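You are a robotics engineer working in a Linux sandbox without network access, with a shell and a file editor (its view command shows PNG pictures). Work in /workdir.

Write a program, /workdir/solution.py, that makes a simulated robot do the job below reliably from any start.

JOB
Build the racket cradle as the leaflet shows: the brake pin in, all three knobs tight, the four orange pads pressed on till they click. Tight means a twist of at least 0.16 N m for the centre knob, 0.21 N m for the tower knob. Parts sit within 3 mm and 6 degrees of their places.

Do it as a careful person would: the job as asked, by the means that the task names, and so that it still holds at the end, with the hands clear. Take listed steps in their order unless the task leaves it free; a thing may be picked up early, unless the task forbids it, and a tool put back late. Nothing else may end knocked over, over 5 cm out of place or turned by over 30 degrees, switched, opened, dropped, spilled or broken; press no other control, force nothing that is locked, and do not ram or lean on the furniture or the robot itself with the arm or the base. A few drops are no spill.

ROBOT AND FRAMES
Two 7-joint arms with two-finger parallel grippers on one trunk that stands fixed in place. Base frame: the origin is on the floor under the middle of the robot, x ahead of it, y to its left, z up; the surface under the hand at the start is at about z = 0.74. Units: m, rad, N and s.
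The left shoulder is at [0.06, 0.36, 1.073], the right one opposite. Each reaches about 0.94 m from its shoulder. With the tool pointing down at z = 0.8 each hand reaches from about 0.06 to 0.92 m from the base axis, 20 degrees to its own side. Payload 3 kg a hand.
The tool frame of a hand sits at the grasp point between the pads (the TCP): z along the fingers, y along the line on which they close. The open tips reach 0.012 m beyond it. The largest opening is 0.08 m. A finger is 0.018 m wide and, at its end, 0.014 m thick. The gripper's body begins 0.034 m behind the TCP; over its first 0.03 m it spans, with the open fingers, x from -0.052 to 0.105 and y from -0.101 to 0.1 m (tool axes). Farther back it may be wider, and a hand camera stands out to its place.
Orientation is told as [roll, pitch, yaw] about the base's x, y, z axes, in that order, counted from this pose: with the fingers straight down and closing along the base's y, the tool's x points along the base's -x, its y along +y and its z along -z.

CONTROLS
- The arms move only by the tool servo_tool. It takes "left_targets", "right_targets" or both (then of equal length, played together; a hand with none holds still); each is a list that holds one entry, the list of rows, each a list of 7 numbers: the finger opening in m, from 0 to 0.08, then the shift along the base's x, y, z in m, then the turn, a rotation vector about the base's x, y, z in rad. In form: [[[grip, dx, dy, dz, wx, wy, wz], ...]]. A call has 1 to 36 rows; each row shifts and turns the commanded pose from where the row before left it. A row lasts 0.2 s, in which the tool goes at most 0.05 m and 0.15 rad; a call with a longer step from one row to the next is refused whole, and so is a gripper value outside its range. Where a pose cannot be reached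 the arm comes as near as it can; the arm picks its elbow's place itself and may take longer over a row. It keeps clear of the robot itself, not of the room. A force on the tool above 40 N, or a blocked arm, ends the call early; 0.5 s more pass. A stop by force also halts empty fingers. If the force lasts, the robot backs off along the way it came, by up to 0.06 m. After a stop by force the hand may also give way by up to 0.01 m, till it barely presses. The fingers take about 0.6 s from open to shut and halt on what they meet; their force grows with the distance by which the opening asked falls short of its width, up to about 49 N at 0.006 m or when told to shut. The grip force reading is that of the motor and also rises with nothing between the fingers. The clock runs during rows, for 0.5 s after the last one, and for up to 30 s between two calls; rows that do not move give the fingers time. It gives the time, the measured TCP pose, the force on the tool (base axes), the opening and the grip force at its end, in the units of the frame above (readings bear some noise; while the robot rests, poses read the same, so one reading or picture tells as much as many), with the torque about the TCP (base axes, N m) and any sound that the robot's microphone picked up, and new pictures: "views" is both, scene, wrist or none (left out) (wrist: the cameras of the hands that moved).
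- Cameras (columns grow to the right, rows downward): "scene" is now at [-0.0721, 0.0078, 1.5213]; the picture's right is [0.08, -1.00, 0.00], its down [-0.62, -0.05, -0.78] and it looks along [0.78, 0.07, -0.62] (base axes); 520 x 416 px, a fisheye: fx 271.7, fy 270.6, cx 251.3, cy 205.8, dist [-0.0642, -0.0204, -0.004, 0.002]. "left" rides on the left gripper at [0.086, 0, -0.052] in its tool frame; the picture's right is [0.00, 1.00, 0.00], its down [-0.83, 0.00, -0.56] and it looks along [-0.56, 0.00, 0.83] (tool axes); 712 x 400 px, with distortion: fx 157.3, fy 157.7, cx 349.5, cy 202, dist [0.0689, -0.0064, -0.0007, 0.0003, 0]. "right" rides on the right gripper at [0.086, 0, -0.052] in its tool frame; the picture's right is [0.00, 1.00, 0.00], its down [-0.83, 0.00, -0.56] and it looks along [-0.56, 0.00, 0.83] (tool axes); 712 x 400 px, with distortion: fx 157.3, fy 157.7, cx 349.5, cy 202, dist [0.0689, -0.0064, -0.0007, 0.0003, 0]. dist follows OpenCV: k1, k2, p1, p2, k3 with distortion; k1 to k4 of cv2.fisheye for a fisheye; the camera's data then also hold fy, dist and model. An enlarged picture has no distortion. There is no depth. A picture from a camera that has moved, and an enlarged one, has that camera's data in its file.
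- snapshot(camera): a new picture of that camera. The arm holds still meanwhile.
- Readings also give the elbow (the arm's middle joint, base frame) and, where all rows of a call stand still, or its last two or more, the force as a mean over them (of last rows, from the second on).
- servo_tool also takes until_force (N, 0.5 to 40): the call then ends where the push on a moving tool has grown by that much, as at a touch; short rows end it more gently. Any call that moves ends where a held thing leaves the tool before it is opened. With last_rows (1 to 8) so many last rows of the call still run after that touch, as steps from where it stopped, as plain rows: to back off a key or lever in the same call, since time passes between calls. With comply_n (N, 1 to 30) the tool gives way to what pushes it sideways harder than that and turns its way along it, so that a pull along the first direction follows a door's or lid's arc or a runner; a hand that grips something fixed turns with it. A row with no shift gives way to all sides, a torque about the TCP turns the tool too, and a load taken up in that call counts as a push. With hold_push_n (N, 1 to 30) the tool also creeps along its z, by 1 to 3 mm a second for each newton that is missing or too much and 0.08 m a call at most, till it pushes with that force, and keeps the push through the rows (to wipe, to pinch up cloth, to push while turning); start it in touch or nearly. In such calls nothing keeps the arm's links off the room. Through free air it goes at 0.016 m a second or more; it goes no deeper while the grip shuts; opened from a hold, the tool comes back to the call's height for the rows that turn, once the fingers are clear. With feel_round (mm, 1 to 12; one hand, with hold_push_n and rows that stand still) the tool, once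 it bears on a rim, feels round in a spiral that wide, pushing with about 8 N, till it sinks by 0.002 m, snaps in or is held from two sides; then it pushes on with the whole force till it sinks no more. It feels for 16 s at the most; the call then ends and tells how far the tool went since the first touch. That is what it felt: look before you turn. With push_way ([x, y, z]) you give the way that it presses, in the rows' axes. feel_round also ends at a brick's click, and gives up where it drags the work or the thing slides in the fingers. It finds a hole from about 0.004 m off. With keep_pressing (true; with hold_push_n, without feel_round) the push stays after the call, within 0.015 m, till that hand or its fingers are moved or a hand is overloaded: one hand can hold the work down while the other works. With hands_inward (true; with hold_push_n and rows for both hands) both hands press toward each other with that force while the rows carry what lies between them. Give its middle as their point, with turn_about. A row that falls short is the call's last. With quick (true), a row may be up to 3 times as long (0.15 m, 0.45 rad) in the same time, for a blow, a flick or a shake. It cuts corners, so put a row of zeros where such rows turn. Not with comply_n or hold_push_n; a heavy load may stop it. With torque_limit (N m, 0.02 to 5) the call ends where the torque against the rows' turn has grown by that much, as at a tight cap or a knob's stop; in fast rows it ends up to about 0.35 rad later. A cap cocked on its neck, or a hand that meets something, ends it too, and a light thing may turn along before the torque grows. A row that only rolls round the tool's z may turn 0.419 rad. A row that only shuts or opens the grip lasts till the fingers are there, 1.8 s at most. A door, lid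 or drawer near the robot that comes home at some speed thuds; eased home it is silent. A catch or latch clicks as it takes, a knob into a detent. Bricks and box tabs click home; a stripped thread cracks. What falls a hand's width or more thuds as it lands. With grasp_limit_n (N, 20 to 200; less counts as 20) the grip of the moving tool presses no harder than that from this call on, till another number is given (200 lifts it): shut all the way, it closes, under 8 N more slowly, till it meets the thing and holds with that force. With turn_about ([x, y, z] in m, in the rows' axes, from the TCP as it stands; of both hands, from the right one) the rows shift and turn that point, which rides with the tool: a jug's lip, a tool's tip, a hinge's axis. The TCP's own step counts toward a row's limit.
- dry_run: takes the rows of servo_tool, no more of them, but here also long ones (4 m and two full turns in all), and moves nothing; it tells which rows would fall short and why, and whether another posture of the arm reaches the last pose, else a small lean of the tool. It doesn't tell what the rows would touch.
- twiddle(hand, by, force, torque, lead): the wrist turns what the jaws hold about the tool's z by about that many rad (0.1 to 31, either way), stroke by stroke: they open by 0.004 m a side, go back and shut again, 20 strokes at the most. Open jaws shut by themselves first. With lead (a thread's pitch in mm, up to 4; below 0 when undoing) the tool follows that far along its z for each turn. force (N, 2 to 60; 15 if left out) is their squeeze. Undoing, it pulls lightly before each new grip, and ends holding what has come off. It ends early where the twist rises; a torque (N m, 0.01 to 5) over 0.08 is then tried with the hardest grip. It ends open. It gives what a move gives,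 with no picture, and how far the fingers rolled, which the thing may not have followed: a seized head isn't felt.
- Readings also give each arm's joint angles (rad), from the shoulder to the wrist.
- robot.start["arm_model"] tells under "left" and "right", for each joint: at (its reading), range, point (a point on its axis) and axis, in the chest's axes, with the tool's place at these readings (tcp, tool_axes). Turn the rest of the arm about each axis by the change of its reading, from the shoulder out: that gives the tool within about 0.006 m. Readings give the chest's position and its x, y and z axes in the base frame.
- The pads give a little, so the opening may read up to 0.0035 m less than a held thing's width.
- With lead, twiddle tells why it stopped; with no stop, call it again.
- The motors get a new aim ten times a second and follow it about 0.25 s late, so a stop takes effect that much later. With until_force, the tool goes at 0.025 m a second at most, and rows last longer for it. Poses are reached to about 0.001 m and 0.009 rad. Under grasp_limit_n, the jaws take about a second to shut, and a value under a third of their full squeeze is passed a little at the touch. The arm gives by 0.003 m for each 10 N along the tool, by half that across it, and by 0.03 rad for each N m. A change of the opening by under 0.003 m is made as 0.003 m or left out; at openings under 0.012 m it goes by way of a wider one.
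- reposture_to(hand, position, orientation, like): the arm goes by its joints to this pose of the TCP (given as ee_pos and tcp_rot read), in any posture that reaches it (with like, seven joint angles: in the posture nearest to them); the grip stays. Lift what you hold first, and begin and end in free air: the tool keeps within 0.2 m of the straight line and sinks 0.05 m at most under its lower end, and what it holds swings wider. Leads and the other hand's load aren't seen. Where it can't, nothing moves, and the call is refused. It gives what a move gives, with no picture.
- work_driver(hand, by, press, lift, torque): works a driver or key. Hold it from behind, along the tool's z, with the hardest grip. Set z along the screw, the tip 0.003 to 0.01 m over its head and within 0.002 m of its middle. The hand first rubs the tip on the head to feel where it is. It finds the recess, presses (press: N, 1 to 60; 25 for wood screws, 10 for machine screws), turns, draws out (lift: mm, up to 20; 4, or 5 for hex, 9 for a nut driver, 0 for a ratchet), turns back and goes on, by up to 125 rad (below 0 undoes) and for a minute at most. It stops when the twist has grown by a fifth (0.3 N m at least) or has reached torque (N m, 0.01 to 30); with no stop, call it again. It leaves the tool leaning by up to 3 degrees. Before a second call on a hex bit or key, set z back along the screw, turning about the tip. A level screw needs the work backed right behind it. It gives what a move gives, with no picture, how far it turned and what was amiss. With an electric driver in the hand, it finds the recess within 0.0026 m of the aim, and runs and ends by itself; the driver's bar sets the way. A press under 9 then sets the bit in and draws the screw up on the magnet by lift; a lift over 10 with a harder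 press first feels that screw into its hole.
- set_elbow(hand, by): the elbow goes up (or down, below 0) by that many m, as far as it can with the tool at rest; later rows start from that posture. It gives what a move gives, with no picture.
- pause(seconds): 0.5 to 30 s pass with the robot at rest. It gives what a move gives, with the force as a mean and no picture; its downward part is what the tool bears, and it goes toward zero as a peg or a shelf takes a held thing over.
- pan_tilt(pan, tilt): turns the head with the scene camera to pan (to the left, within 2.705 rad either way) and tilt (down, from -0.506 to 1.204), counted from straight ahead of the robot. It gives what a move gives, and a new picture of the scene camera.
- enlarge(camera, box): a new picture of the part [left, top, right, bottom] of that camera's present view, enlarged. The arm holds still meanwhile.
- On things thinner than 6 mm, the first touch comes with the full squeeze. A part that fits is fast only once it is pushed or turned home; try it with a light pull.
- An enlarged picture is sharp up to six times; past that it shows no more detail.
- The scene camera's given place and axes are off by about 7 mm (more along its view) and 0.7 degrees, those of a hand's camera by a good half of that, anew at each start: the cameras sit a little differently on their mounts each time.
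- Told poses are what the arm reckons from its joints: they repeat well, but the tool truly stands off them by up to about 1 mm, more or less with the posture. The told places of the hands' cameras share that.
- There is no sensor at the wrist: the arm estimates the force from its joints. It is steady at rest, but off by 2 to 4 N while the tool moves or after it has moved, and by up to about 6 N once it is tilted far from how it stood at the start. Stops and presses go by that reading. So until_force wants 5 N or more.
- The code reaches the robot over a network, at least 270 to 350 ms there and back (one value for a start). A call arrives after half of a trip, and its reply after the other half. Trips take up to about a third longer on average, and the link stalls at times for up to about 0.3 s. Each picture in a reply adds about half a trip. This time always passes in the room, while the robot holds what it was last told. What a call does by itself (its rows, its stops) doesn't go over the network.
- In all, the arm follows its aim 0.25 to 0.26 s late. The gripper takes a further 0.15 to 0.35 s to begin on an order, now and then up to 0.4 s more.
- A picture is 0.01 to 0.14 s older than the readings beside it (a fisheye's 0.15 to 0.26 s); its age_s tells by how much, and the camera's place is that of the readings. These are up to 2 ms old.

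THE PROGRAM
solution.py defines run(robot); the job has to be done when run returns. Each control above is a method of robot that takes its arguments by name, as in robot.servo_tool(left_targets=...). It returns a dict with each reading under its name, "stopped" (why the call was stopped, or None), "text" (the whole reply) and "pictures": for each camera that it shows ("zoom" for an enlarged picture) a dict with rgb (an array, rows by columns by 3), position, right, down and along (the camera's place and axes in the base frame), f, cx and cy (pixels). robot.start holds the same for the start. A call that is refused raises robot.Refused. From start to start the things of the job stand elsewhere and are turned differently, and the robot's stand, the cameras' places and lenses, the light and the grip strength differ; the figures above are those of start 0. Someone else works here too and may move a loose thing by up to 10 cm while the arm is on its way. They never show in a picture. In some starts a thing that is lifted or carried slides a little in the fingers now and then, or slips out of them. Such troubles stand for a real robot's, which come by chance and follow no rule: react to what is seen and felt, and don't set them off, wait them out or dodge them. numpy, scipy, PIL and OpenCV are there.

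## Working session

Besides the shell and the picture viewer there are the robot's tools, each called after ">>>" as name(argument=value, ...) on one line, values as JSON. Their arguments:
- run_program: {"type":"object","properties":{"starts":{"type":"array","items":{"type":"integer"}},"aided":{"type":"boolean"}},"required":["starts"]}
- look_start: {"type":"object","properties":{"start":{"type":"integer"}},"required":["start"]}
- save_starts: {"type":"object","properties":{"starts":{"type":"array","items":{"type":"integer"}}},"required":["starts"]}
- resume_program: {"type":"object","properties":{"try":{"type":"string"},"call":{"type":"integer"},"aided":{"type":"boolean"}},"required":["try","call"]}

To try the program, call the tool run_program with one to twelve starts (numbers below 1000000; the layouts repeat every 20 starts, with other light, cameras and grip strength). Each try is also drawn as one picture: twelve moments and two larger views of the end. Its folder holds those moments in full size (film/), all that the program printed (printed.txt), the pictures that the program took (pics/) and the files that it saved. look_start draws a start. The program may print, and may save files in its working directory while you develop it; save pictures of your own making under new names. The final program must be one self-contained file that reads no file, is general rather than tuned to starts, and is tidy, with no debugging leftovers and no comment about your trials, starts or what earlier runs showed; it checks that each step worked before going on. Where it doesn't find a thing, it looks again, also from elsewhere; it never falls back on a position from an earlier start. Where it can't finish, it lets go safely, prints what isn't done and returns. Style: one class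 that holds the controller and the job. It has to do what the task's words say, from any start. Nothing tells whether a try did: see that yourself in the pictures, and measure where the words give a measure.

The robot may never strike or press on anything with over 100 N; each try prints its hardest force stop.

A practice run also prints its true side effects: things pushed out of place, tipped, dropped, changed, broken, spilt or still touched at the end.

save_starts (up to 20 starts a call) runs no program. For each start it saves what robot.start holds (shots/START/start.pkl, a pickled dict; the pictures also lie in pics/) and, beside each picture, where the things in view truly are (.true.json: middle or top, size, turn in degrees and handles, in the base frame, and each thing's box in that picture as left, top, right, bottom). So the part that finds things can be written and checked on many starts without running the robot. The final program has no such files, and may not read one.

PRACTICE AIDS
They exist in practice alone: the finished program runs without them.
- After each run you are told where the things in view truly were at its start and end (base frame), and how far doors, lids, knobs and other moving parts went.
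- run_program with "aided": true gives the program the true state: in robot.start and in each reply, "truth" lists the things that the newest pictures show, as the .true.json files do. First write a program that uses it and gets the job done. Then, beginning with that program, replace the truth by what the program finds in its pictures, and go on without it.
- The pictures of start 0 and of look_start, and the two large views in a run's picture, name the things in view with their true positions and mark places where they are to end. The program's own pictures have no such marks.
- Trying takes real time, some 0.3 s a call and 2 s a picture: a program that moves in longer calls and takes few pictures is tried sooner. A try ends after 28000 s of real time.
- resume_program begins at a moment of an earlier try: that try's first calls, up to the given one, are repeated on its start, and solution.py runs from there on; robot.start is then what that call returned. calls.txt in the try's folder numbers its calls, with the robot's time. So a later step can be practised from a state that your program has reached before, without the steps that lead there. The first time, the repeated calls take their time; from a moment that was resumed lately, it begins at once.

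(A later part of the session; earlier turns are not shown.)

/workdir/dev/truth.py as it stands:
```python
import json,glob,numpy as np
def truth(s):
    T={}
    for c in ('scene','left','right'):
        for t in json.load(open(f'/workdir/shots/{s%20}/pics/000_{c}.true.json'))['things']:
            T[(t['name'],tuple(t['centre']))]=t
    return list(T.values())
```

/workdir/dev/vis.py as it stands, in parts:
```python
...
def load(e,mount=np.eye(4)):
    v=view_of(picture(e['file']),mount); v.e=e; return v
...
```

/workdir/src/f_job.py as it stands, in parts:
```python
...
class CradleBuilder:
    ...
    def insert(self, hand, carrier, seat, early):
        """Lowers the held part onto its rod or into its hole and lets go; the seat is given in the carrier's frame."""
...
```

```bash
cd /workdir && sed -n 1,400p src/f_job.py
```

```text
# ---------------------------------------------------------------------------------- the controller

HOME = {'left': (330, 430, 1120), 'right': (330, -520, 1120)}
SURE = 0.4
LONGEST_STRETCH = 714.0
TIGHT = 0.4


class CradleBuilder:
    """Holds what is known of the table, moves the arms and builds the cradle.

    A step that goes wrong raises RuntimeError; it is then tried afresh from a new look.
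    """

    def __init__(self, robot):
        self.robot = robot
        self.readings = dict(robot.start)
        self.things = []
        self.bounds = np.array([(150, -900), (FAR, 900)])
        self.left, self.right = self.hands = [self.new_hand(name) for name in HOME]
        self.busy = None
        self.base = None

    def new_hand(self, name):
        start = self.robot.start
        hand = Record(name=name, chain=arm_chain(start['arm_model'][name], start), opening=80.0, held=None, grasp=None,
                      mount=np.eye(4), tint=TABLE_TINT, home=frame(HOME[name], FINGERS_DOWN))
        picture = start['pictures'][name]
        hand.camera = inverse(self.tool(hand)) @ view_of(picture, np.eye(4)).told
        hand.lens = Record(f=picture['f'], axis=np.array([picture['cx'], picture['cy']]), bend=picture['dist'][:2],
                           size=np.array(picture['rgb'].shape[1::-1]))
        hand.home_joints = follow(hand.chain, self.joints(hand), poses_between(self.tool(hand), hand.home), -1)[-1].joints
        return hand

    # Readings and plain moves

    def call(self, control, **arguments):
        reply = getattr(self.robot, control)(**arguments)
        self.readings.update(reply)
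        return reply

    def tool(self, hand):
        axes = Rotation.from_euler('xyz', self.readings[f'{hand.name}_tcp_rot']).as_matrix() @ FINGERS_DOWN
        return frame(np.array(self.readings[f'{hand.name}_ee_pos']) * 1000, axes)

    def joints(self, hand):
        return np.array(self.readings[f'{hand.name}_joint angles'])

    def width(self, hand):
        return self.readings[f'{hand.name}_gripper_width'] * 1000

    def play(self, hand, poses, **options):
        """Moves the tool through the poses, one to a row, and returns the last reply."""
        poses = [self.tool(hand), *poses]
        rows = [np.r_[hand.opening / 1000, (b - a)[:3, 3] / 1000, rotvec(b[:3, :3] @ a[:3, :3].T)].tolist()
                for a, b in zip(poses, poses[1:])]
        for first in range(0, len(rows), 36):
            reply = self.call('servo_tool', **{f'{hand.name}_targets': [rows[first:first + 36]]}, **options)
            if hand.held and self.width(hand) < hand.held_width - 6:
                self.lose(hand)
            if reply['stopped']:
                break
        return reply

    def move(self, hand, goal, step=20.0, long_way=False):
        """Moves through free air."""
        if np.abs(goal - self.tool(hand))[:3].max() > 0.01:
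            stop = self.play(hand, poses_between(self.tool(hand), goal, long_way, step))['stopped']
            if stop or norm((goal - self.tool(hand))[:3, 3]) > 15:
                raise RuntimeError(f'the {hand.name} arm stopped: {stop or "it fell short"}')

    def feel_down(self, hand, goal, force=7.0, step=4.0):
        """Moves toward the goal until something is met, and tells how far above it the tool stopped."""
        self.play(hand, poses_between(self.tool(hand), goal, step=step), until_force=force)
        return self.tool(hand)[2, 3] - goal[2, 3]

    def lift(self, hand, by):
        self.move(hand, shifted(self.tool(hand), by * UP), step=12)

    def jaws(self, hand, opening):
        hand.opening = float(opening)
        self.play(hand, [self.tool(hand)])

    def lose(self, hand):
        """Notes that the part has left the fingers; it has to be looked for below them."""
        part, hand.held = hand.held, None
        self.lost_at = self.tool(hand)[:3, 3]
        raise RuntimeError(f'the {part.kind} slipped out of the fingers')

    # Ways through the room

    def ground(self, hand, margin, heights=None):
        """The heights that a hand has to stay above, with the wall and the other hand's home as high obstacles."""
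        ground = widened(height_map(self.things) if heights is None else heights, margin)
        ground[:, int((self.bounds[1, 1] - 20 - MAP_CORNER[1]) / CELL):] = BLOCKED
        other = self.right if hand is self.left else self.left
        x, y = ((other.home[:2, 3] - MAP_CORNER) / CELL).astype(int)
        ground[:x + 40, y - 60:y + 60] = BLOCKED
        return ground

    def posture_for(self, hand, tool, ground):
        """A posture in which the hand reaches the pose with its arm clear, or None."""
        for long_way in (False, True):
            postures = follow(hand.chain, hand.home_joints, poses_between(hand.home, tool, long_way, 150, 0.5), 0.13)
            if postures and overlap(ground, link_points(postures[-1])) < 0:
                return postures[-1]
        return None

    def outline_points(self, hand):
        points = hand_points(self.width(hand), hand.opening if not hand.held else self.width(hand))
        return np.vstack([points, apply(hand.grasp, hand.held.shape.skin)]) if hand.held else points

    def routes(self, hand, goal, ground):
        """Ways to the goal, lowest first: up, then across and round in some order, then down."""
        start, points = self.tool(hand), self.outline_points(hand)
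        level = max(start[2, 3], goal[2, 3])
        a, b = (shifted(pose, (level - pose[2, 3]) * UP) for pose in (start, goal))
        middle = (a[:3, 3] + b[:3, 3] + 2 * np.r_[hand.chain.points[1, :2] + (450, 0), level]) / 4
        plans = [[b], [frame(b[:3, 3], a[:3, :3]), b], [frame(a[:3, 3], b[:3, :3]), b],
                 [frame(middle, a[:3, :3]), frame(middle, FINGERS_DOWN), frame(middle, b[:3, :3]), b]]
        found = []
        for (index, stops), long_way in itertools.product(enumerate(plans), (False, True)):
            legs = [(q, long_way and abs(np.trace(p[:3, :3].T @ q[:3, :3]) - 3) > 0.01 and index < 3)
                    for p, q in zip([a, *stops], stops)]
            poses = [a] + [pose for p, (q, way) in zip([a, *stops], legs) for pose in poses_between(p, q, way, 12, 0.1)]
            rise = max(0, 8 + max(overlap(ground, apply(pose, points)) for pose in poses))
            if level + rise < 1180:
                legs = [(shifted(stop, rise * UP), way) for stop, way in [(a, False), *legs]] + [(goal, False)]
                found.append((rise + 25 * index + 60 * long_way, legs))
        return [legs for _, legs in sorted(found, key=lambda option: option[0])]

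    def travel(self, hand, goal):
        """Takes the hand, and what it holds, over everything on the table to the goal."""
        if self.busy not in (None, hand):
            self.park(self.busy)
        self.busy = hand
        ground = self.ground(hand, 10)
        routes = self.routes(hand, goal, ground)
        for legs in routes:
            starts = [self.tool(hand)] + [stop for stop, _ in legs]
            poses = [pose for p, (q, way) in zip(starts, legs) for pose in poses_between(p, q, way, 60, 0.25)]
            postures = follow(hand.chain, self.joints(hand), poses, 0.02)
            if postures and max(overlap(ground, link_points(posture)) for posture in postures) < 15:
                for index, (stop, way) in enumerate(legs):
                    if norm((stop - self.tool(hand))[:3].T).max() > (1.5 if index == 0 else 0) or stop is not legs[0][0]:
                        self.move(hand, stop, 25 if stop is goal or hand.held else 48, way)
                return
        self.swing_to(hand, goal, ground)

    def swing_to(self, hand, goal, ground):
        """Changes the arm's posture high above the table, for a goal that no straight way leads to."""
        above = shifted(goal, max(0, 1080 - goal[2, 3]) * UP)
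        posture = self.posture_for(hand, above, ground)
        if not posture:
            raise RuntimeError(f'the {hand.name} arm finds no way')
        self.lift(hand, max(0, 1080 - self.tool(hand)[2, 3]))
        try:
            self.call('reposture_to', hand=hand.name, position=(above[:3, 3] / 1000).tolist(), like=posture.joints.tolist(),
                      orientation=Rotation.from_matrix(above[:3, :3] @ FINGERS_DOWN).as_euler('xyz').tolist())
        except self.robot.Refused as refusal:
            raise RuntimeError(f'the {hand.name} arm finds no way: {refusal}') from None
        self.move(hand, goal)

    def park(self, hand):
        self.busy = hand
        self.travel(hand, hand.home)
        self.busy = None

    # Looking

    def picture(self, hand, point=None, radius=None):
        """An enlarged picture of the ball around a point, or of all that the hand's camera sees."""
        lens, tool = hand.lens, self.tool(hand)
        middle, half = lens.size / 2, lens.size / 2
        if point is not None:
            local = apply(inverse(tool @ hand.camera @ hand.mount), point + radius * np.r_[np.eye(3)[:2], -np.eye(3)[:2],
                                                                                           [0.5 * UP, -0.5 * UP]])
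            flat = np.clip(local[:, :2] / np.maximum(local[:, 2:], 5), -2, 2)
            square = np.minimum(norm(flat) ** 2, 5)[:, None]
            pixels = flat * (1 + lens.bend[0] * square + lens.bend[1] * square ** 2) * lens.f + lens.axis
            pixels = np.clip(pixels, 0, lens.size)
            half = half * np.clip((np.ptp(pixels, axis=0) / lens.size).max(), 1 / 6, 1)
            middle = np.clip((pixels.min(0) + pixels.max(0)) / 2, half, lens.size - half)
        corners = [round(float(edge)) for edge in (*(middle - half), *(middle + half))]
        view = view_of(self.call('enlarge', camera=hand.name, box=corners)['pictures']['zoom'], hand.mount)
        view.masks = colour_masks(view, hand.tint)
        view.screens = [Record(kind='hand', shape=hand_shape(self.width(hand)), pose=tool)]
        if hand.held:
            hand.held.pose = tool @ hand.grasp
            view.screens.append(hand.held)
        return view

    def look(self, hand, point, offset, radius):
        """Takes a picture of the ball around a point, with the camera as near to the offset from it as the arm allows."""
        ground, points, now = self.ground(hand, 10), self.outline_points(hand), self.tool(hand)
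        inward = unit((hand.chain.points[1] + (400, 0, 0) - point) * (1, 1, 0))
        yaws = np.r_[np.arctan2(-now[1, 0], -now[0, 0]), np.arange(-12, 12) * np.pi / 12]
        options = []
        for yaw, tilt, back in itertools.product(yaws, (0, 0.3, -0.3), (0, 50, 110, 180, 260)):
            axes, eye = tool_axes(yaw, tilt), point + offset + back * inward
            tool = frame(eye - axes @ hand.camera[:3, 3], axes)
            across, down, along = (point - eye) @ axes @ hand.camera[:3, :3]
            high = np.arctan2(down, along) - np.arctan2(radius, norm(point - eye)) * 0.75
            if abs(across) < along and down < 0.15 * along and stretch(hand.chain, tool) < LONGEST_STRETCH:
                turn = np.arccos(np.clip((np.trace(now[:3, :3].T @ axes) - 1) / 2, -1, 1))
                options.append((0.3 * turn + 0.1 * abs(yaw) + 2 * abs(tilt) + back / 50 + 8 * max(0, -0.9 - high), tool))
        best = (np.inf, None)
        for cost, tool in sorted(options, key=lambda option: option[0])[:150]:
            rise = max(0, 12 + overlap(ground, apply(tool, points))) if cost < best[0] else BLOCKED
            if rise < 250 and cost + rise / 60 < best[0] and self.posture_for(hand, shifted(tool, rise * UP), ground):
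                best = (cost + rise / 60, shifted(tool, rise * UP))
        if best[1] is None:
            raise RuntimeError(f'the {hand.name} hand finds no place to look from')
        self.travel(hand, best[1])
        return self.picture(hand, point, radius)

    def hand_near(self, point):
        return min(self.hands, key=lambda hand: norm((point - hand.chain.points[1])[:2]) - 120 * (hand is self.busy))

    def of(self, kind):
        return [thing for thing in self.things if thing.kind == kind]

    def loose(self, kind=None):
        return [thing for thing in self.things if thing.kind in PARTS and not thing.carrier and kind in (None, thing.kind)]

    def without(self, *gone):
        return [thing for thing in self.things if not any(thing is other for other in gone)]

    def notice(self, view, wanted=PARTS):
        """Follows the loose parts that the view shows, and looks for those that are not where they were."""
        for thing in self.loose():
            others = self.without(thing)
            if shown_share(view, thing, others) > 0.75:
                trial = copied(thing)
                refine([view], trial, [4, 4, 0.4, 0.003, 0.003, 0.1], reaches_for(view, trial, 3), others)
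                thing.score = rate([view], trial, others)
                thing.pose = trial.pose if thing.score > SURE else thing.pose
        for least, kind in itertools.product((0.62, SURE), PARTS):
            doubtful = [thing for thing in self.loose(kind) if thing.score < SURE]
            if len(self.of(kind)) - len(doubtful) < SHAPES[kind].count and (kind in wanted or least > SURE):
                known = self.without(*(thing for thing in self.loose() if thing.score < SURE))
                self.things += detect(view, kind, known, self.bounds + [[-20], [20]], least)
                ranked = sorted(self.loose(kind), key=lambda thing: thing.score)
                self.things = self.without(*ranked[:max(0, len(self.of(kind)) - SHAPES[kind].count)])

    def overlook(self, point, offset=(-70, 0, 390), wanted=PARTS):
        view = self.look(self.hand_near(point), np.r_[point[:2], TABLE + 10], np.array(offset), 215)
        self.notice(view, wanted)
        return view

    def search(self, kind):
        """Looks the table over, place by place and from several sides, until a loose part of the kind turns up."""
        middle = centre(self.base)
        places = [self.lost_at] + [centre(tray) for tray in self.things if tray.kind in TRAYS]
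        places += [middle + (x, y, 0) for y in (0, -280, 280, -560, 520) for x in (-60, 220)]
        for offset, place in itertools.product([(-70, 0, 340), (0, 110, 260), (0, -110, 260)], places):
            if any(thing.score > SURE for thing in self.loose(kind)):
                return
            if (place[:2] > self.bounds[0] - 50).all() and (place[:2] < self.bounds[1]).all():
                self.overlook(place, offset, [kind])
        raise LookupError(f'no {kind} is to be seen on the table')

    def inspect(self, hand, part):
        """Measures a loose part in two close views; a part of its kind nearby stands in if it has been moved."""
        kind, radius, point = part.kind, part.shape.radius, centre(part)
        height = max(150, 1.3 * radius + 40) * UP
        lying = 0.8 < lean(part.pose) < 2.4
        side = 75 * unit(part.pose[:3, 2] * (1, 1, 0)) if lying else 45 * unit(self.tool(hand)[:3, 1] * (1, 1, 0))
        views = [self.look(hand, point, height + side, radius + 60)]
        self.notice(views[0], [kind])
        others = self.without(part)
        rivals = [copied(part)] + detect(views[0], kind, others, point[:2] + [[-radius - 15], [radius + 15]], 0.25)
        views.append(self.look(hand, point, height - side, radius + 60))
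        best = max(rivals, key=lambda rival: settle(views, rival, others))
        if kind == 'pad':
            find_hole_end(views, best)
            settle(views, best, others, 1.5)
        self.things = others
        if best.score < 0.3:
            self.lost_at = point
            self.notice(views[1], [kind])
            raise RuntimeError(f'the {kind} is not where it was')
        part.pose, part.score = best.pose, max(best.score, SURE + 0.05)
        self.things.append(part)

    def survey(self):
        """Finds the table, what stands on it and the parts, and calibrates both cameras."""
        self.lost_at = None
        views = []
        for hand, place in ((self.right, (400, -300, 1110)), (self.left, (400, 200, 1110))):
            self.travel(hand, frame(place, FINGERS_DOWN))
            views.append(self.picture(hand))
        self.base = self.find_fixture('base', views, self.bounds)
        self.lost_at = middle = centre(self.base)
        self.bounds = table_bounds(views, self.base)
        for hand, view in zip((self.right, self.left), views):
            hand.tint = table_tint(view, self.bounds + [[20], [-20]])
            view.masks = colour_masks(view, hand.tint)
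        trays = [self.find_fixture(kind, views, np.where(keep, self.bounds, middle[1]))
                 for kind, keep in zip(TRAYS, ([[1, 0], [1, 1]], [[1, 1], [1, 0]]))]
        view = self.look(self.left, middle + (150, 0, -30), np.array([-150, 0, 400]), 330)
        self.things += detect(view, 'bar', self.things, self.bounds, 0.5)[:1]
        self.things += find_leaflet(view, self.things, self.bounds)[:1]
        for hand, tray in zip(self.hands, trays):
            self.calibrate(hand, tray)

    def find_fixture(self, kind, views, bounds):
        """Takes the best match in the views; while there is none, looks from further places."""
        views = list(views)
        for place in [(560, 100, 1110), (560, -250, 1110), (560, 380, 1110), None]:
            found = [thing for view in views for thing in detect(view, kind, self.without(*self.of(kind)), bounds, 0.35)]
            if found:
                self.things.append(max(found, key=lambda thing: thing.score))
                return self.things[-1]
            if place:
                hand = self.hand_near(np.array(place))
                self.travel(hand, frame(place, FINGERS_DOWN))
                views = [self.picture(hand)]
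        raise LookupError(f'the {kind} is not to be seen')

    def calibrate(self, hand, tray):
        """Finds how the camera sits on the hand from the parts on a tray, seen with the hand turned several ways."""
        wanted = [kind for kind in PARTS if (kind in ('arm', 'support')) == (hand is self.left) and kind != 'bar']
        first = self.look(hand, centre(tray), np.array([-70, 0, 390]), 215)
        hand.tint = table_tint(first, self.bounds + [[20], [-20]])
        first.masks = colour_masks(first, hand.tint)
        settle([first], tray, self.things, 10)
        self.notice(first, wanted)
        marks = [thing for thing in self.loose() if thing.kind in wanted and thing.score > 0.6 and lean(thing.pose) < 0.02]
        place, ground, views = np.r_[min(centre(tray)[0], 740), centre(tray)[1], 900], self.ground(hand, 10), [first]
        for yaw in np.array([0, 0.8, 1.9, -1.7]) * (1 if hand is self.right else -1):
            if self.posture_for(hand, frame(place, tool_axes(yaw)), ground):
                self.travel(hand, frame(place, tool_axes(yaw)))
                views.append(self.picture(hand, np.r_[place[:2], TABLE], 125))
                big = [thing for thing in marks if thing.shape.radius > 30] or marks
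                hand.mount = fit_mount(views, big, hand.mount, [18, 14, 10, 7, 5, 4])
                hand.mount = fit_mount(views, marks, hand.mount, [5, 4, 3, 2, 2])
        settle([first], tray, self.things, 6)
        self.notice(first, wanted)

    # Planning

    def plan(self, part, seats, slack, holds=None, others=None, grips=None):
        """The cheapest way for one hand to take the part to one of the seats, or None.

        The hand may let go up to slack mm above the seat where it has no room further down.
        """
        heights = height_map(self.without(part) if others is None else others)
        grips = grips or grips_of(part, holds or HOLDS[part.kind], heights)
        if not grips:
            return None
        takes = np.array([grip.tool for grip in grips])
        puts = seats[None] @ (inverse(part.pose) @ takes)[:, None]
        costs = np.array([np.array([grip.cost for grip in grips])[:, None] + 1.5 * slant(puts) + self.effort(hand, puts)
                          + self.effort(hand, takes)[:, None] + 0.5 * (hand is not self.busy) for hand in self.hands])
        grounds = [[self.ground(hand, margin, heights) for margin in (5, 2)] for hand in self.hands]
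        known = {}

        def room(side, tool, grip, least):
            """How far the hand must stay above the pose, and what that costs; None if it can't get there."""
            key = side, grip.opening, grip.width, least, (np.round(tool, 2) + 0).tobytes()
            if key not in known:
                points = apply(tool, hand_points(grip.opening, grip.width))
                rises = [max(0, 1.2 + overlap(ground, points)) for ground in grounds[side]]
                cost, rise = min((0.6 * index + 0.08 * rise + BLOCKED * (rise > least), rise) for index, rise in enumerate(rises))
                fits = cost < BLOCKED and self.posture_for(self.hands[side], shifted(tool, rise * UP), grounds[side][0])
                known[key] = (cost, rise) if fits else None
            return known[key]

        best = None
        for index in np.argsort(costs, axis=None)[:4000]:
            side, which, seat = np.unravel_index(index, costs.shape)
            cost, grip = costs[side, which, seat], grips[which]
            if cost > (best.cost - 0.05 if best else BLOCKED) or len(known) > 500:
                break
            end = room(side, puts[which, seat], grip, slack)
            if end and (not best or cost + end[0] < best.cost) and room(side, grip.tool, grip, 2):
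                best = Record(cost=cost + end[0], hand=self.hands[side], grip=grip, seat=seats[seat], early=end[1])
        return best

    @staticmethod
    def effort(hand, tools):
        """A cost for poses far out or with the camera turned away from the shoulder; huge where out of reach."""
        reach = stretch(hand.chain, tools)
        facing = (unit((hand.chain.points[1] - tools[..., :3, 3])[..., :2]) * unit(tools[..., :2, 0])).sum(-1)
        barred = (reach > LONGEST_STRETCH) | (slant(tools) > 0.9)
        return np.maximum(reach - 660, 0) / 60 + 0.15 * np.arccos(np.clip(facing, -1, 1)) + 2 * BLOCKED * barred

    def free_spots(self, part, toward):
        """Clear, level places between the trays, the best for a stop on the way to a point first."""
        heights = height_map(self.without(part))
        room = min(part.shape.radius, 100) + 22
        level = (widened(heights, room) + widened(-heights, room) < 1) & (heights < TABLE + 10)
        spots = np.argwhere(level[::10, ::10]) * 10 * CELL + MAP_CORNER
        sides = sorted(centre(tray)[1] for tray in self.things if tray.kind in TRAYS)
        spots = spots[(spots[:, 0] > max(self.bounds[0, 0] + room + 20, 290)) & (spots[:, 1] > sides[0] - 80)
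                      & (spots[:, 1] < sides[1] + 80)]
        far = np.max([norm(spots - hand.chain.points[1, :2]) for hand in self.hands], 0)
        costs = norm(spots - centre(part)[:2]) + 0.5 * norm(spots - toward[:2]) + 4 * np.maximum(far - 740, 0)
        chosen = []
```

```bash
cd /workdir && sed -n 400,760p src/f_job.py
```

```text
        chosen = []
        for spot in spots[np.argsort(costs)]:
            if len(chosen) < 9 and all(norm(spot - other) > 70 for other in chosen):
                chosen.append(spot)
        return chosen

    def stopover(self, part, seats):
        """A plan that puts the part down on the table where it can be taken better, or at least more upright."""
        shape, others = part.shape, self.without(part)
        grips = grips_of(part, HOLDS[part.kind], height_map(others))
        roll = rot(0, 0, np.arctan2(*part.pose[2, :2]) if is_round(part.kind) and 0.25 < lean(part.pose) < 2.9 else 0)
        turns = likenesses(part.kind)[:, :3, :3]
        rests = [(rest, period) for rest, period in shape.rests if part.kind != 'pin' or abs(rest[2, 2]) < 0.01]
        for (rest, period), spot in itertools.product(rests if grips else [], self.free_spots(part, seats[0, :3, 3])):
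            for yaw in np.arange(0, max(period, 0.1), np.pi / 6):
                axes = rot(0, 0, yaw) @ rest
                for tips in ([(0, 0, 0)], 0.27 * np.r_[np.eye(3)[:2], -np.eye(3)[:2]]):
                    places = np.array([resting(shape, axes @ rot(*tip) @ roll @ turn, spot, others)
                                       for tip in tips for turn in turns])
                    plan = self.plan(part, places, 2, others=others, grips=grips)
                    if plan:
                        break
                there = copied(part, pose=resting(shape, axes, spot, others))
                if plan and (lean(there.pose) < lean(part.pose) - 0.8
                             or self.plan(there, seats, FITS[part.kind][2], others=others)):
                    return plan
        return None

    # Handling

    def take(self, part, plan):
        """Grips the part as planned, after a last look at it from between the fingers."""
        hand, grip = plan.hand, plan.grip
        hand.opening = grip.opening
        lead = max(55, 10 + overlap(self.ground(hand, 6), apply(grip.tool, hand_points(grip.opening))))
        self.travel(hand, shifted(grip.tool, lead * UP))
        view, others, seen = self.picture(hand, centre(part), part.shape.radius + 15), self.without(part), copied(part)
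        refine([view], seen, [2, 2, 0.5, 0.001, 0.001, 0.001], reaches_for(view, seen, 2.5), others)
        if shown_share(view, seen, others) > 0.3 and agreement(view, seen, others) < 0.25:
            part.score = 0.0
            raise RuntimeError(f'the {part.kind} has moved')
        goal = shifted(grip.tool, (centre(seen) - centre(part)) * (1, 1, 0))
        part.pose = shifted(part.pose, goal[:3, 3] - grip.tool[:3, 3])
        if self.feel_down(hand, shifted(goal, 10 * UP), step=5) > 2.5 or self.feel_down(hand, goal, step=2.5) > 2.5:
            self.lift(hand, 50)
            raise RuntimeError(f'the fingers met something above the {part.kind}')
        self.jaws(hand, 0)
        if abs(self.width(hand) + 1.5 - grip.width) > 4:
            self.jaws(hand, grip.opening)
            self.lift(hand, 50)
            raise RuntimeError(f'the fingers missed the {part.kind}')
        grasp = inverse(self.tool(hand)) @ part.pose
        line = grasp[:3, :3] @ part.pose[:3, :3].T @ goal[:3, 1]
        grasp = turned(grasp, swing(line, Y), apply(grasp, grip.point))
        hand.grasp = shifted(grasp, -apply(grasp, grip.point)[1] * Y)
        hand.held, hand.held_width, hand.room = part, self.width(hand), grip.opening
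        self.things = others

    def let_go(self, hand, away=45):
        """Opens the fingers and lifts them clear; the part is taken to stay where it was held."""
        part, hand.held = hand.held, None
        part.pose = self.tool(hand) @ hand.grasp
        self.things.append(part)
        self.jaws(hand, hand.room)
        self.lift(hand, away)
        return part

    def measure_grasp(self, hand):
        """Finds how the part sits in the fingers now; it may have slid or swung about the line between the pads."""
        part, tool = hand.held, self.tool(hand)
        view = self.picture(hand, apply(tool @ hand.grasp, part.shape.middle), min(part.shape.radius + 8, 110))
        view.screens = view.screens[:1]
        trials = [(0, 0, 0, 0)] + [(0.06, x, z, turn) for x, z, turn in
                                   [(0, 4, 0), (0, 8, 0), (4, 0, 0), (-4, 0, 0), (0, -4, 0), (0, 0, 0.12), (0, 0, -0.12),
                                    (0, 0, 0.3), (0, 0, -0.3)]]
        best, best_score = part.pose, 0.3
        for handicap, x, z, turn in trials:
            trial = copied(part, pose=tool @ shifted(turned(hand.grasp, turn * Y, np.zeros(3)), (x, 0, z)), carrier=hand)
            doubt = [3, 0.5, 3, 0.02, 0.1, 0.02] if handicap else [1, 0.4, 1, 0.01, 0.03, 0.01]
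            refine([view], trial, doubt, reaches_for(view, trial, 2.5 if handicap else 1.5), axes=tool[:3, :3])
            score = agreement(view, trial, []) - handicap
            if score > best_score:
                best, best_score = trial.pose, score
            if best_score > 0.62:
                break
        hand.grasp = inverse(tool) @ best

    def put_down(self, part, plan):
        """Takes the part to a place on the table."""
        hand = plan.hand
        self.take(part, plan)
        self.lift(hand, 15)
        self.travel(hand, shifted(plan.seat @ inverse(hand.grasp), 30 * UP))
        self.measure_grasp(hand)
        self.set_down(hand, shifted(plan.seat, plan.early * UP))

    def set_down(self, hand, pose):
        goal = pose @ inverse(hand.grasp)
        floor = overlap(self.ground(hand, 2), apply(goal, hand_points(hand.room, hand.held_width)))
        self.feel_down(hand, shifted(goal, max(8, floor + 1) * UP), step=5)
        self.feel_down(hand, shifted(goal, max(-1, floor + 0.5) * UP), force=6, step=1.5)
        self.let_go(hand)

    def carry_along(self, thing, pose):
        """Gives a thing of the cradle a new pose, and moves all that sits on it."""
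        for other in self.things:
            if other.carrier is thing:
                self.carry_along(other, pose @ inverse(thing.pose) @ other.pose)
        thing.pose = pose

    def track(self, view, thing, doubt):
        """Measures a thing of the cradle anew, if the view bears it out."""
        others, trial = self.without(thing), copied(thing)
        refine([view], trial, [doubt, doubt, 0.3, 0.004, 0.004, doubt / 120], reaches_for(view, trial, doubt + 1), others)
        seen = agreement(view, trial, others) > 0.35
        if seen:
            self.carry_along(thing, trial.pose)
        return seen

    def find_cradle(self, hand):
        """Measures the base and the bar on it from above; if they have been moved, finds them again."""
        for offset in ((-40, 0, 260), (-70, 0, 390), (-70, 100, 390)):
            view = self.look(hand, centre(self.base), np.array(offset), 0.75 * offset[2])
            if not self.track(view, self.base, 6):
                found = detect(view, 'base', self.loose(), self.bounds, 0.3)
                if not found:
                    continue
                self.carry_along(self.base, found[0].pose)
            for bar in self.of('bar'):
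                if bar.carrier:
                    self.track(view, bar, 5)
            return
        raise LookupError('the base is not to be seen')

    def insert(self, hand, carrier, seat, early):
        """Lowers the held part onto its rod or into its hole and lets go; the seat is given in the carrier's frame."""
        entry, short, slack = FITS[hand.held.kind]

        def above(height):
            return shifted(carrier.pose @ seat @ inverse(hand.grasp), height * UP)

        self.aim_at(hand, carrier, shifted(carrier.pose @ seat, entry * UP)[:3, 3], above(entry + 25))
        for _ in range(3):
            self.travel(hand, above(entry + 22))
            self.measure_grasp(hand)
            blocked = overlap(self.ground(hand, 2), apply(above(0), hand_points(hand.room, hand.held_width))) + 1
            if blocked > short + slack + 4 or not self.posture_for(hand, above(short), self.ground(hand, 2)):
                raise RuntimeError(f'the {hand.held.kind} has slid too far in the fingers')
            end = max(blocked, short - 2)
            self.move(hand, above(entry + 14), step=6)
            self.feel_down(hand, above(entry + 5), step=3)
            left = self.feel_down(hand, above(end), step=2) + end
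            if left > max(end, short) + 3:
                self.play(hand, [self.tool(hand)] * 2, hold_push_n=8, feel_round=4, push_way=[0, 0, -1])
                left = self.tool(hand)[2, 3] - above(0)[2, 3]
                if end + 3 < left < entry - 3:
                    left = self.feel_down(hand, shifted(self.tool(hand), (end - left) * UP), force=10, step=2) + end
            if left <= max(end, short) + 3:
                part = self.let_go(hand, max(20, entry - 10))
                part.carrier = carrier
                return part
            self.lift(hand, entry + 15 - left)
            self.aim_at(hand, carrier, shifted(carrier.pose @ seat, entry * UP)[:3, 3], above(entry + 25))
        raise RuntimeError(f'the {hand.held.kind} does not go on')

    def aim_at(self, hand, carrier, point, hover):
        """Measures the carrier with the hand as it will stand over the point, but drawn back so that the point shows."""
        ground, points = self.ground(hand, 10), self.outline_points(hand)
        back = -unit(hover[:3, 0] * (1, 1, 0))
        for by, up in ((50, 15), (25, 30), (0, 30)) if hover[2, 0] > -0.3 else ((-40, 60), (0, 50)):
            pose = shifted(hover, by * back + up * UP)
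            pose = shifted(pose, np.clip(10 + overlap(ground, apply(pose, points)), 0, 100) * UP)
            if self.posture_for(hand, pose, ground):
                break
        for _ in range(2):
            self.travel(hand, pose)
            before = carrier.pose
            if self.track(self.picture(hand, point - 15 * UP, 110 if carrier is self.base else 60), carrier, 2):
                return
            self.find_cradle(hand)
            change = carrier.pose @ inverse(before)
            pose, point = change @ pose, apply(change, point)

    def height_over(self, hand, part, seat):
        """Looks at a part on its rod and tells how far it stands above its seat; None if it isn't there."""
        others, entry = self.without(part), FITS[part.kind][0]
        outward = unit((seat[:3, 3] - centre(self.base) - (1, 0, 0)) * (1, 1, 0))
        for side in (cross(UP, outward), outward, -cross(UP, outward)):
            view = self.look(hand, apply(seat, part.shape.middle), 130 * UP + 85 * side, max(part.shape.radius + 25, 60))
            self.track(view, part.carrier, 2)
            trials = [copied(part, pose=shifted(seat, height * UP)) for height in np.arange(0, entry + 4, 2.0)]
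            best = max(trials, key=lambda trial: edge_support(view, trial, others, 2.0)[0] / len(trial.shape.edges))
            refine([view], best, [0.8, 0.8, 3, 0.02, 0.02, 0.3 if is_round(part.kind) else 0.03],
                   reaches_for(view, best, 2), others)
            if rate([view], best, others) > SURE and norm((best.pose - seat)[:2, 3]) < 3:
                part.pose = best.pose
                return best.pose[2, 3] - seat[2, 3]
        return None

    def from_above(self, point, opening, sweep=(0,)):
        """A hand and an upright pose at a point in which it has room, also when turned by the angles of the sweep."""
        options = []
        for hand in self.hands:
            ground = self.ground(hand, 2)
            for yaw in np.arange(24) * np.pi / 12:
                tools = np.array([frame(point, tool_axes(yaw + angle)) for angle in sweep])
                points = np.vstack([apply(tool, hand_points(opening)) for tool in tools])
                rise = max(0, overlap(ground, points) + 1)
                cost = rise + max(0, overlap(widened(ground, 4), points)) / 20 + self.effort(hand, tools).max()
                options.append((cost + (hand is not self.busy), rise, hand, tools, ground))
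        for cost, rise, hand, tools, ground in sorted(options, key=lambda option: option[0]):
            if cost < 20 and all(self.posture_for(hand, tool, ground) for tool in tools):
                return hand, shifted(tools[0], rise * UP)
        raise RuntimeError('no hand has room there')

    def press(self, part, force):
        """Presses a part down its rod with the shut fingertips; tells whether it clicked."""
        top = apply(part.pose, PRESS_POINTS[part.kind])
        hand, tool = self.from_above(top + 14 * UP, 0)
        hand.opening = 0.0
        self.travel(hand, shifted(tool, 15 * UP))
        self.feel_down(hand, tool, step=4)
        reply = self.play(hand, poses_between(self.tool(hand), shifted(tool, -25 * UP), step=1), until_force=force)
        self.lift(hand, 30)
        return 'click' in reply['text']

    def tighten(self, knob):
        """Runs a knob down its thread until the twist rises."""
        grip = 2 * knob.shape.corners[:, 0].max() + 10
        hand, tool = self.from_above(apply(knob.pose, (0, 0, 16)), grip, (0, -0.7, -1.4))
        hand.opening = grip
        self.travel(hand, shifted(tool, 25 * UP))
        self.feel_down(hand, shifted(tool, 10 * UP), step=4)
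        self.feel_down(hand, tool, step=2.5)
        tight = False
        for _ in range(3):
            reply = self.call('twiddle', hand=hand.name, by=31, force=20, torque=TIGHT, lead=1.5)
            hand.opening = self.width(hand)
            tight = 'torque asked for' in reply['text']
            if tight:
                break
            self.move(hand, frame(self.tool(hand)[:3, 3], tool[:3, :3]))
        self.lift(hand, 25)
        return tight

    # The job

    def fetch(self, kind, carrier, seat):
        """Gets a part of the kind into a hand, held so that it can go to its seat."""
        slack, short = FITS[kind][2], FITS[kind][1]
        for _ in range(6):
            seats = shifted(carrier.pose @ seat, short * UP) @ likenesses(kind)
            self.search(kind)
            parts = [part for part in self.loose(kind) if part.score > SURE]
            plans = [self.plan(part, seats, slack) for part in parts]
            index = min(range(len(parts)), key=lambda i: plans[i].cost if plans[i] else BLOCKED + lean(parts[i].pose))
            part = parts[index]
            self.inspect(plans[index].hand if plans[index] else self.hand_near(centre(part)), part)
            plan = self.plan(part, seats, slack)
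            if plan:
                self.take(part, plan)
                self.lift(plan.hand, 15)
                return plan
            plan = self.stopover(part, seats)
            if not plan:
                raise RuntimeError(f'no way is found to take the {kind}')
            self.put_down(part, plan)
        raise RuntimeError(f'the {kind} could not be brought to hand')

    def mount(self, kind, carrier, place, yaw=0.0):
        """Puts a part on its seat, given in the frame of the thing that carries it, and makes sure that it sits."""
        seat = frame(place, rot(0, 0, yaw))
        for _ in range(8):
            try:
                plan = self.fetch(kind, carrier, seat)
                chosen = frame(place, carrier.pose[:3, :3].T @ plan.seat[:3, :3])
                part = self.insert(plan.hand, carrier, chosen, plan.early)
                if self.secure(plan.hand, part, chosen):
                    return part
            except RuntimeError as setback:
                print(f'{kind}: {setback}; trying again')
                self.recover()
        raise LookupError(f'the {kind} could not be put on')

    def secure(self, hand, part, seat):
        """Checks that a part sits on its seat, and presses or screws it home as its kind needs."""
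        fast = part.kind not in ('pad', 'centre knob', 'tower knob')
        for attempt in range(5):
            height = self.height_over(self.busy or hand, part, part.carrier.pose @ seat)
            if height is None:
                self.lost_at, self.things = centre(part), self.without(part)
                return False
            if fast and height < 1.6:
                return True
            if height > FITS[part.kind][0] - 3 or attempt == 4:
                break
            if part.kind.endswith('knob'):
                fast = self.tighten(part)
            else:
                self.press(part, 12 + 6 * attempt if part.kind != 'pad' else 25 + 4 * attempt)
                fast = True
        part.carrier, part.score = None, 1.0
        return False

    def recover(self):
        """Puts down what a hand still holds and lifts the hand clear."""
        for hand in self.hands:
            try:
                if hand.held:
                    part = hand.held
                    part.pose = self.tool(hand) @ hand.grasp
                    spot = self.free_spots(part, centre(self.base))[0]
                    pose = resting(part.shape, part.pose[:3, :3], spot, self.things)
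                    self.travel(hand, shifted(pose @ inverse(hand.grasp), 40 * UP))
                    self.set_down(hand, pose)
            except RuntimeError as setback:
                print(setback)

    def steps(self):
        """The leaflet's steps in their order: each names a part, finds what carries it and gives its seat there."""
        def base():
            return self.base

        def bar():
            return self.of('bar')[0]

        steps = [('ring', base, (0, 0, 40), 0), ('bar', base, (0, 0, 49), 0), ('pin', base, (55, 0, 22), 0),
                 ('centre knob', base, (0, 0, 61), 0)]
        for kind, x, z in (('block', 149, 12), ('arm', 160, 62), ('support', 160, 72), ('tower knob', 160, 84)):
            steps += [(kind, bar, (x, 0, z), 0), (kind, bar, (-x, 0, z), HALF_TURN)]
        return steps + [('pad', lambda i=i: self.of('arm')[i], (-66.4, y, 40.6), 0) for i in (0, 1) for y in (-88.5, 88.5)]

    def build(self):
        steps = self.steps()
        try:
            self.survey()
            self.find_cradle(self.busy)
            while steps:
                kind, carrier, place, yaw = steps[0]
                self.mount(kind, carrier(), place, yaw)
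                steps.pop(0)
        except (LookupError, RuntimeError, self.robot.Refused) as trouble:
            print(f'Stopped: {trouble}. Not done: {", ".join(step[0] for step in steps)}.')
            self.recover()
        if self.busy:
            self.park(self.busy)
        if not steps:
            print('The cradle is built.')


def run(robot):
    CradleBuilder(robot).build()
```

View /workdir/start0/pics/000_scene.png

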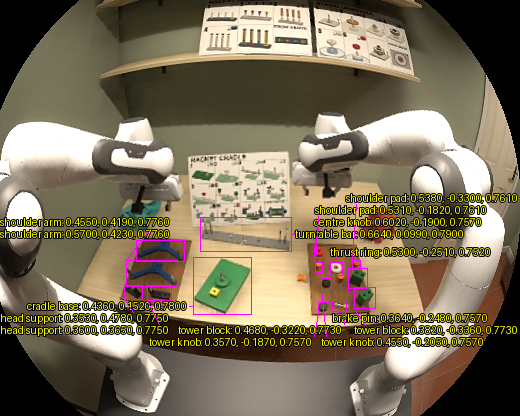

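```bash
cd /workdir && ls runs/007_start0 runs/007_start0/pics | head -40; cat runs/007_start0/calls.txt | head -20; python -c "
import pickle
s=pickle.load(open('shots/0/start.pkl','rb'))
print(s.keys()); print({k:v for k,v in s['pictures']['left'].items() if k!='rgb'}); print(s['text'][:1500] if 'text' in s else '')
import sys; sys.path.insert(0,'dev')
from truth import truth
for t in truth(0): print(t)
"
```

```text
runs/007_start0:
calls.txt
film
film.png
pics
printed.txt
solution.py

runs/007_start0/pics:
083_scene.json
083_scene.png
086_scene.json
086_scene.png
088_scene.json
088_scene.png
093_scene.json
093_scene.png
095_scene.json
095_scene.png
098_scene.json
098_scene.png
101_scene.json
101_scene.png
102_zoom.json
102_zoom.png
1 2.3 s servo_tool
2 3.3 s servo_tool
3 4.3 s servo_tool
4 5.3 s servo_tool
5 6.3 s servo_tool
6 7.3 s servo_tool
7 8.3 s servo_tool
8 9.3 s servo_tool
9 10.3 s servo_tool
10 11.3 s servo_tool
11 12.3 s servo_tool
12 13.3 s servo_tool
13 14.3 s servo_tool
14 15.3 s servo_tool
15 16.3 s servo_tool
16 17.3 s servo_tool
17 18.3 s servo_tool
18 19.7 s servo_tool
19 20.7 s servo_tool
20 21.7 s servo_tool
dict_keys(['stopped', 'text', 'clock', 'left_ee_pos', 'left_tcp_rot', 'left_force', 'left_torque', 'left_gripper_width', 'left_grip_force', 'left_joint angles', 'left_elbow', 'right_ee_pos', 'right_tcp_rot', 'right_force', 'right_torque', 'right_gripper_width', 'right_grip_force', 'right_joint angles', 'right_elbow', 'chest position', 'chest axes', 'head pan, tilt', 'pictures', 'arm_model'])
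{'position': array([0.4102, 0.3497, 1.0971]), 'right': array([ 1.6e-03,  1.0e+00, -5.0e-04]), 'down': array([ 0.826 , -0.001 ,  0.5637]), 'along': array([ 0.5637, -0.0013, -0.826 ]), 'f': 157.3, 'cx': 349.5, 'cy': 202.0, 'fy': 157.7, 'dist': array([ 0.0689, -0.0064, -0.0007,  0.0003,  0.    ]), 'model': 'radial', 'age_s': 0.114}
clock: 0.0
left_ee_pos: [0.4959, 0.3503, 1.0454]
left_tcp_rot: [0.0, 0.0, -0.001]
left_force: [0.0, 0.0, 0.0]
left_torque: [0.0, 0.0, 0.0]
left_gripper_width: 0.0801
left_grip_force: 0.0
left_joint angles: [0.021, -0.305, 0.002, 2.471, 0.0, 0.976, 0.021]
left_elbow: [0.043, 0.36, 1.3991]
right_ee_pos: [0.6544, -0.1626, 1.0024]
right_tcp_rot: [0.0, 0.0, 0.002]
right_force: [0.0, 0.0, 0.0]
right_torque: [0.0, 0.0, 0.0]
right_gripper_width: 0.0801
right_grip_force: 0.0
right_joint angles: [0.237, 0.3, 0.091, 1.85, -0.031, 0.993, 0.34]
right_elbow: [0.2259, -0.312, 1.3501]
chest position: [0.0, -0.0001, 1.0729]
chest axes: [[1.0, 0.0, 0.0], [0.0, 1.0, 0.0], [0.0, 0.0, 1.0]]
head pan, tilt: [0.086, 0.674]
{'name': 'cradle base', 'centre': [0.436, 0.152, 0.78], 'size': [0.2, 0.12, 0.079], 'yaw': 160.0, 'tilt': 0, 'foot_top_z': [0.74, 0.819], 'box': [533, -19, 694, 64]}
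{'name': 'thrust ring', 'centre': [0.53, -0.251, 0.752], 'size': [0.046, 0.044, 0.009], 'yaw': -79.0, 'tilt': 0, 'foot_top_z': [0.748, 0.757], 'box': [264, 16, 305, 71]}
{'name': 'turntable bar', 'centre': [0.664, 0.099, 0.79], 'size': [0.36, 0.045, 0.1], 'yaw': -96.0, 'tilt': 0, 'foot_top_z': [0.74, 0.84], 'box': [392, 113, 678, 185]}
{'name': 'brake pin', 'centre': [0.364, -0.248, 0.757], 'size': [0.018, 0.018, 0.057], 'yaw': -17.0, 'tilt': 91, 'foot_top_z': [0.748, 0.767]}
{'name': 'tower block', 'centre': [0.382, -0.336, 0.773], 'size': [0.046, 0.032, 0.05], 'yaw': 118.0, 'tilt': 0, 'foot_top_z': [0.748, 0.798]}
{'name': 'shoulder arm', 'centre': [0.57, 0.423, 0.776], 'size': [0.09, 0.198, 0.056], 'yaw': 2.0, 'tilt': 0, 'foot_top_z': [0.748, 0.804], 'box': [729, 38, 745, 113]}
{'name': 'head support', 'centre': [0.353, 0.478, 0.775], 'size': [0.069, 0.026, 0.054], 'yaw': 69.0, 'tilt': 0, 'foot_top_z': [0.748, 0.802]}
{'name': 'tower block', 'centre': [0.468, -0.322, 0.773], 'size': [0.046, 0.032, 0.05], 'yaw': 57.0, 'tilt': 0, 'foot_top_z': [0.748, 0.798]}
{'name': 'shoulder arm', 'centre': [0.455, 0.419, 0.776], 'size': [0.09, 0.198, 0.056], 'yaw': 2.0, 'tilt': 0, 'foot_top_z': [0.748, 0.804]}
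{'name': 'head support', 'centre': [0.36, 0.365, 0.775], 'size': [0.069, 0.026, 0.054], 'yaw': -88.0, 'tilt': 0, 'foot_top_z': [0.748, 0.802]}
{'name': 'centre knob', 'centre': [0.602, -0.19, 0.757], 'size': [0.038, 0.038, 0.018], 'yaw': 90.0, 'tilt': 0, 'foot_top_z': [0.748, 0.766], 'box': [322, 98, 346, 126]}
{'name': 'tower knob', 'centre': [0.455, -0.205, 0.757], 'size': [0.032, 0.032, 0.018], 'yaw': 90.0, 'tilt': 0, 'foot_top_z': [0.748, 0.766]}
{'name': 'shoulder pad', 'centre': [0.482, -0.12, 0.752], 'size': [0.024, 0.024, 0.027], 'yaw': -9.0, 'tilt': 90, 'foot_top_z': [0.737, 0.766], 'box': [376, -1, 401, 7]}
{'name': 'shoulder pad', 'centre': [0.531, -0.182, 0.761], 'size': [0.024, 0.024, 0.027], 'yaw': -109.0, 'tilt': 0, 'foot_top_z': [0.748, 0.775], 'box': [327, 30, 347, 62]}
{'name': 'tower knob', 'centre': [0.357, -0.187, 0.757], 'size': [0.032, 0.032, 0.018], 'yaw': 65.0, 'tilt': 0, 'foot_top_z': [0.748, 0.766]}
{'name': 'shoulder pad', 'centre': [0.538, -0.33, 0.761], 'size': [0.024, 0.024, 0.027], 'yaw': 127.0, 'tilt': 0, 'foot_top_z': [0.748, 0.775], 'box': [202, 31, 238, 64]}
```

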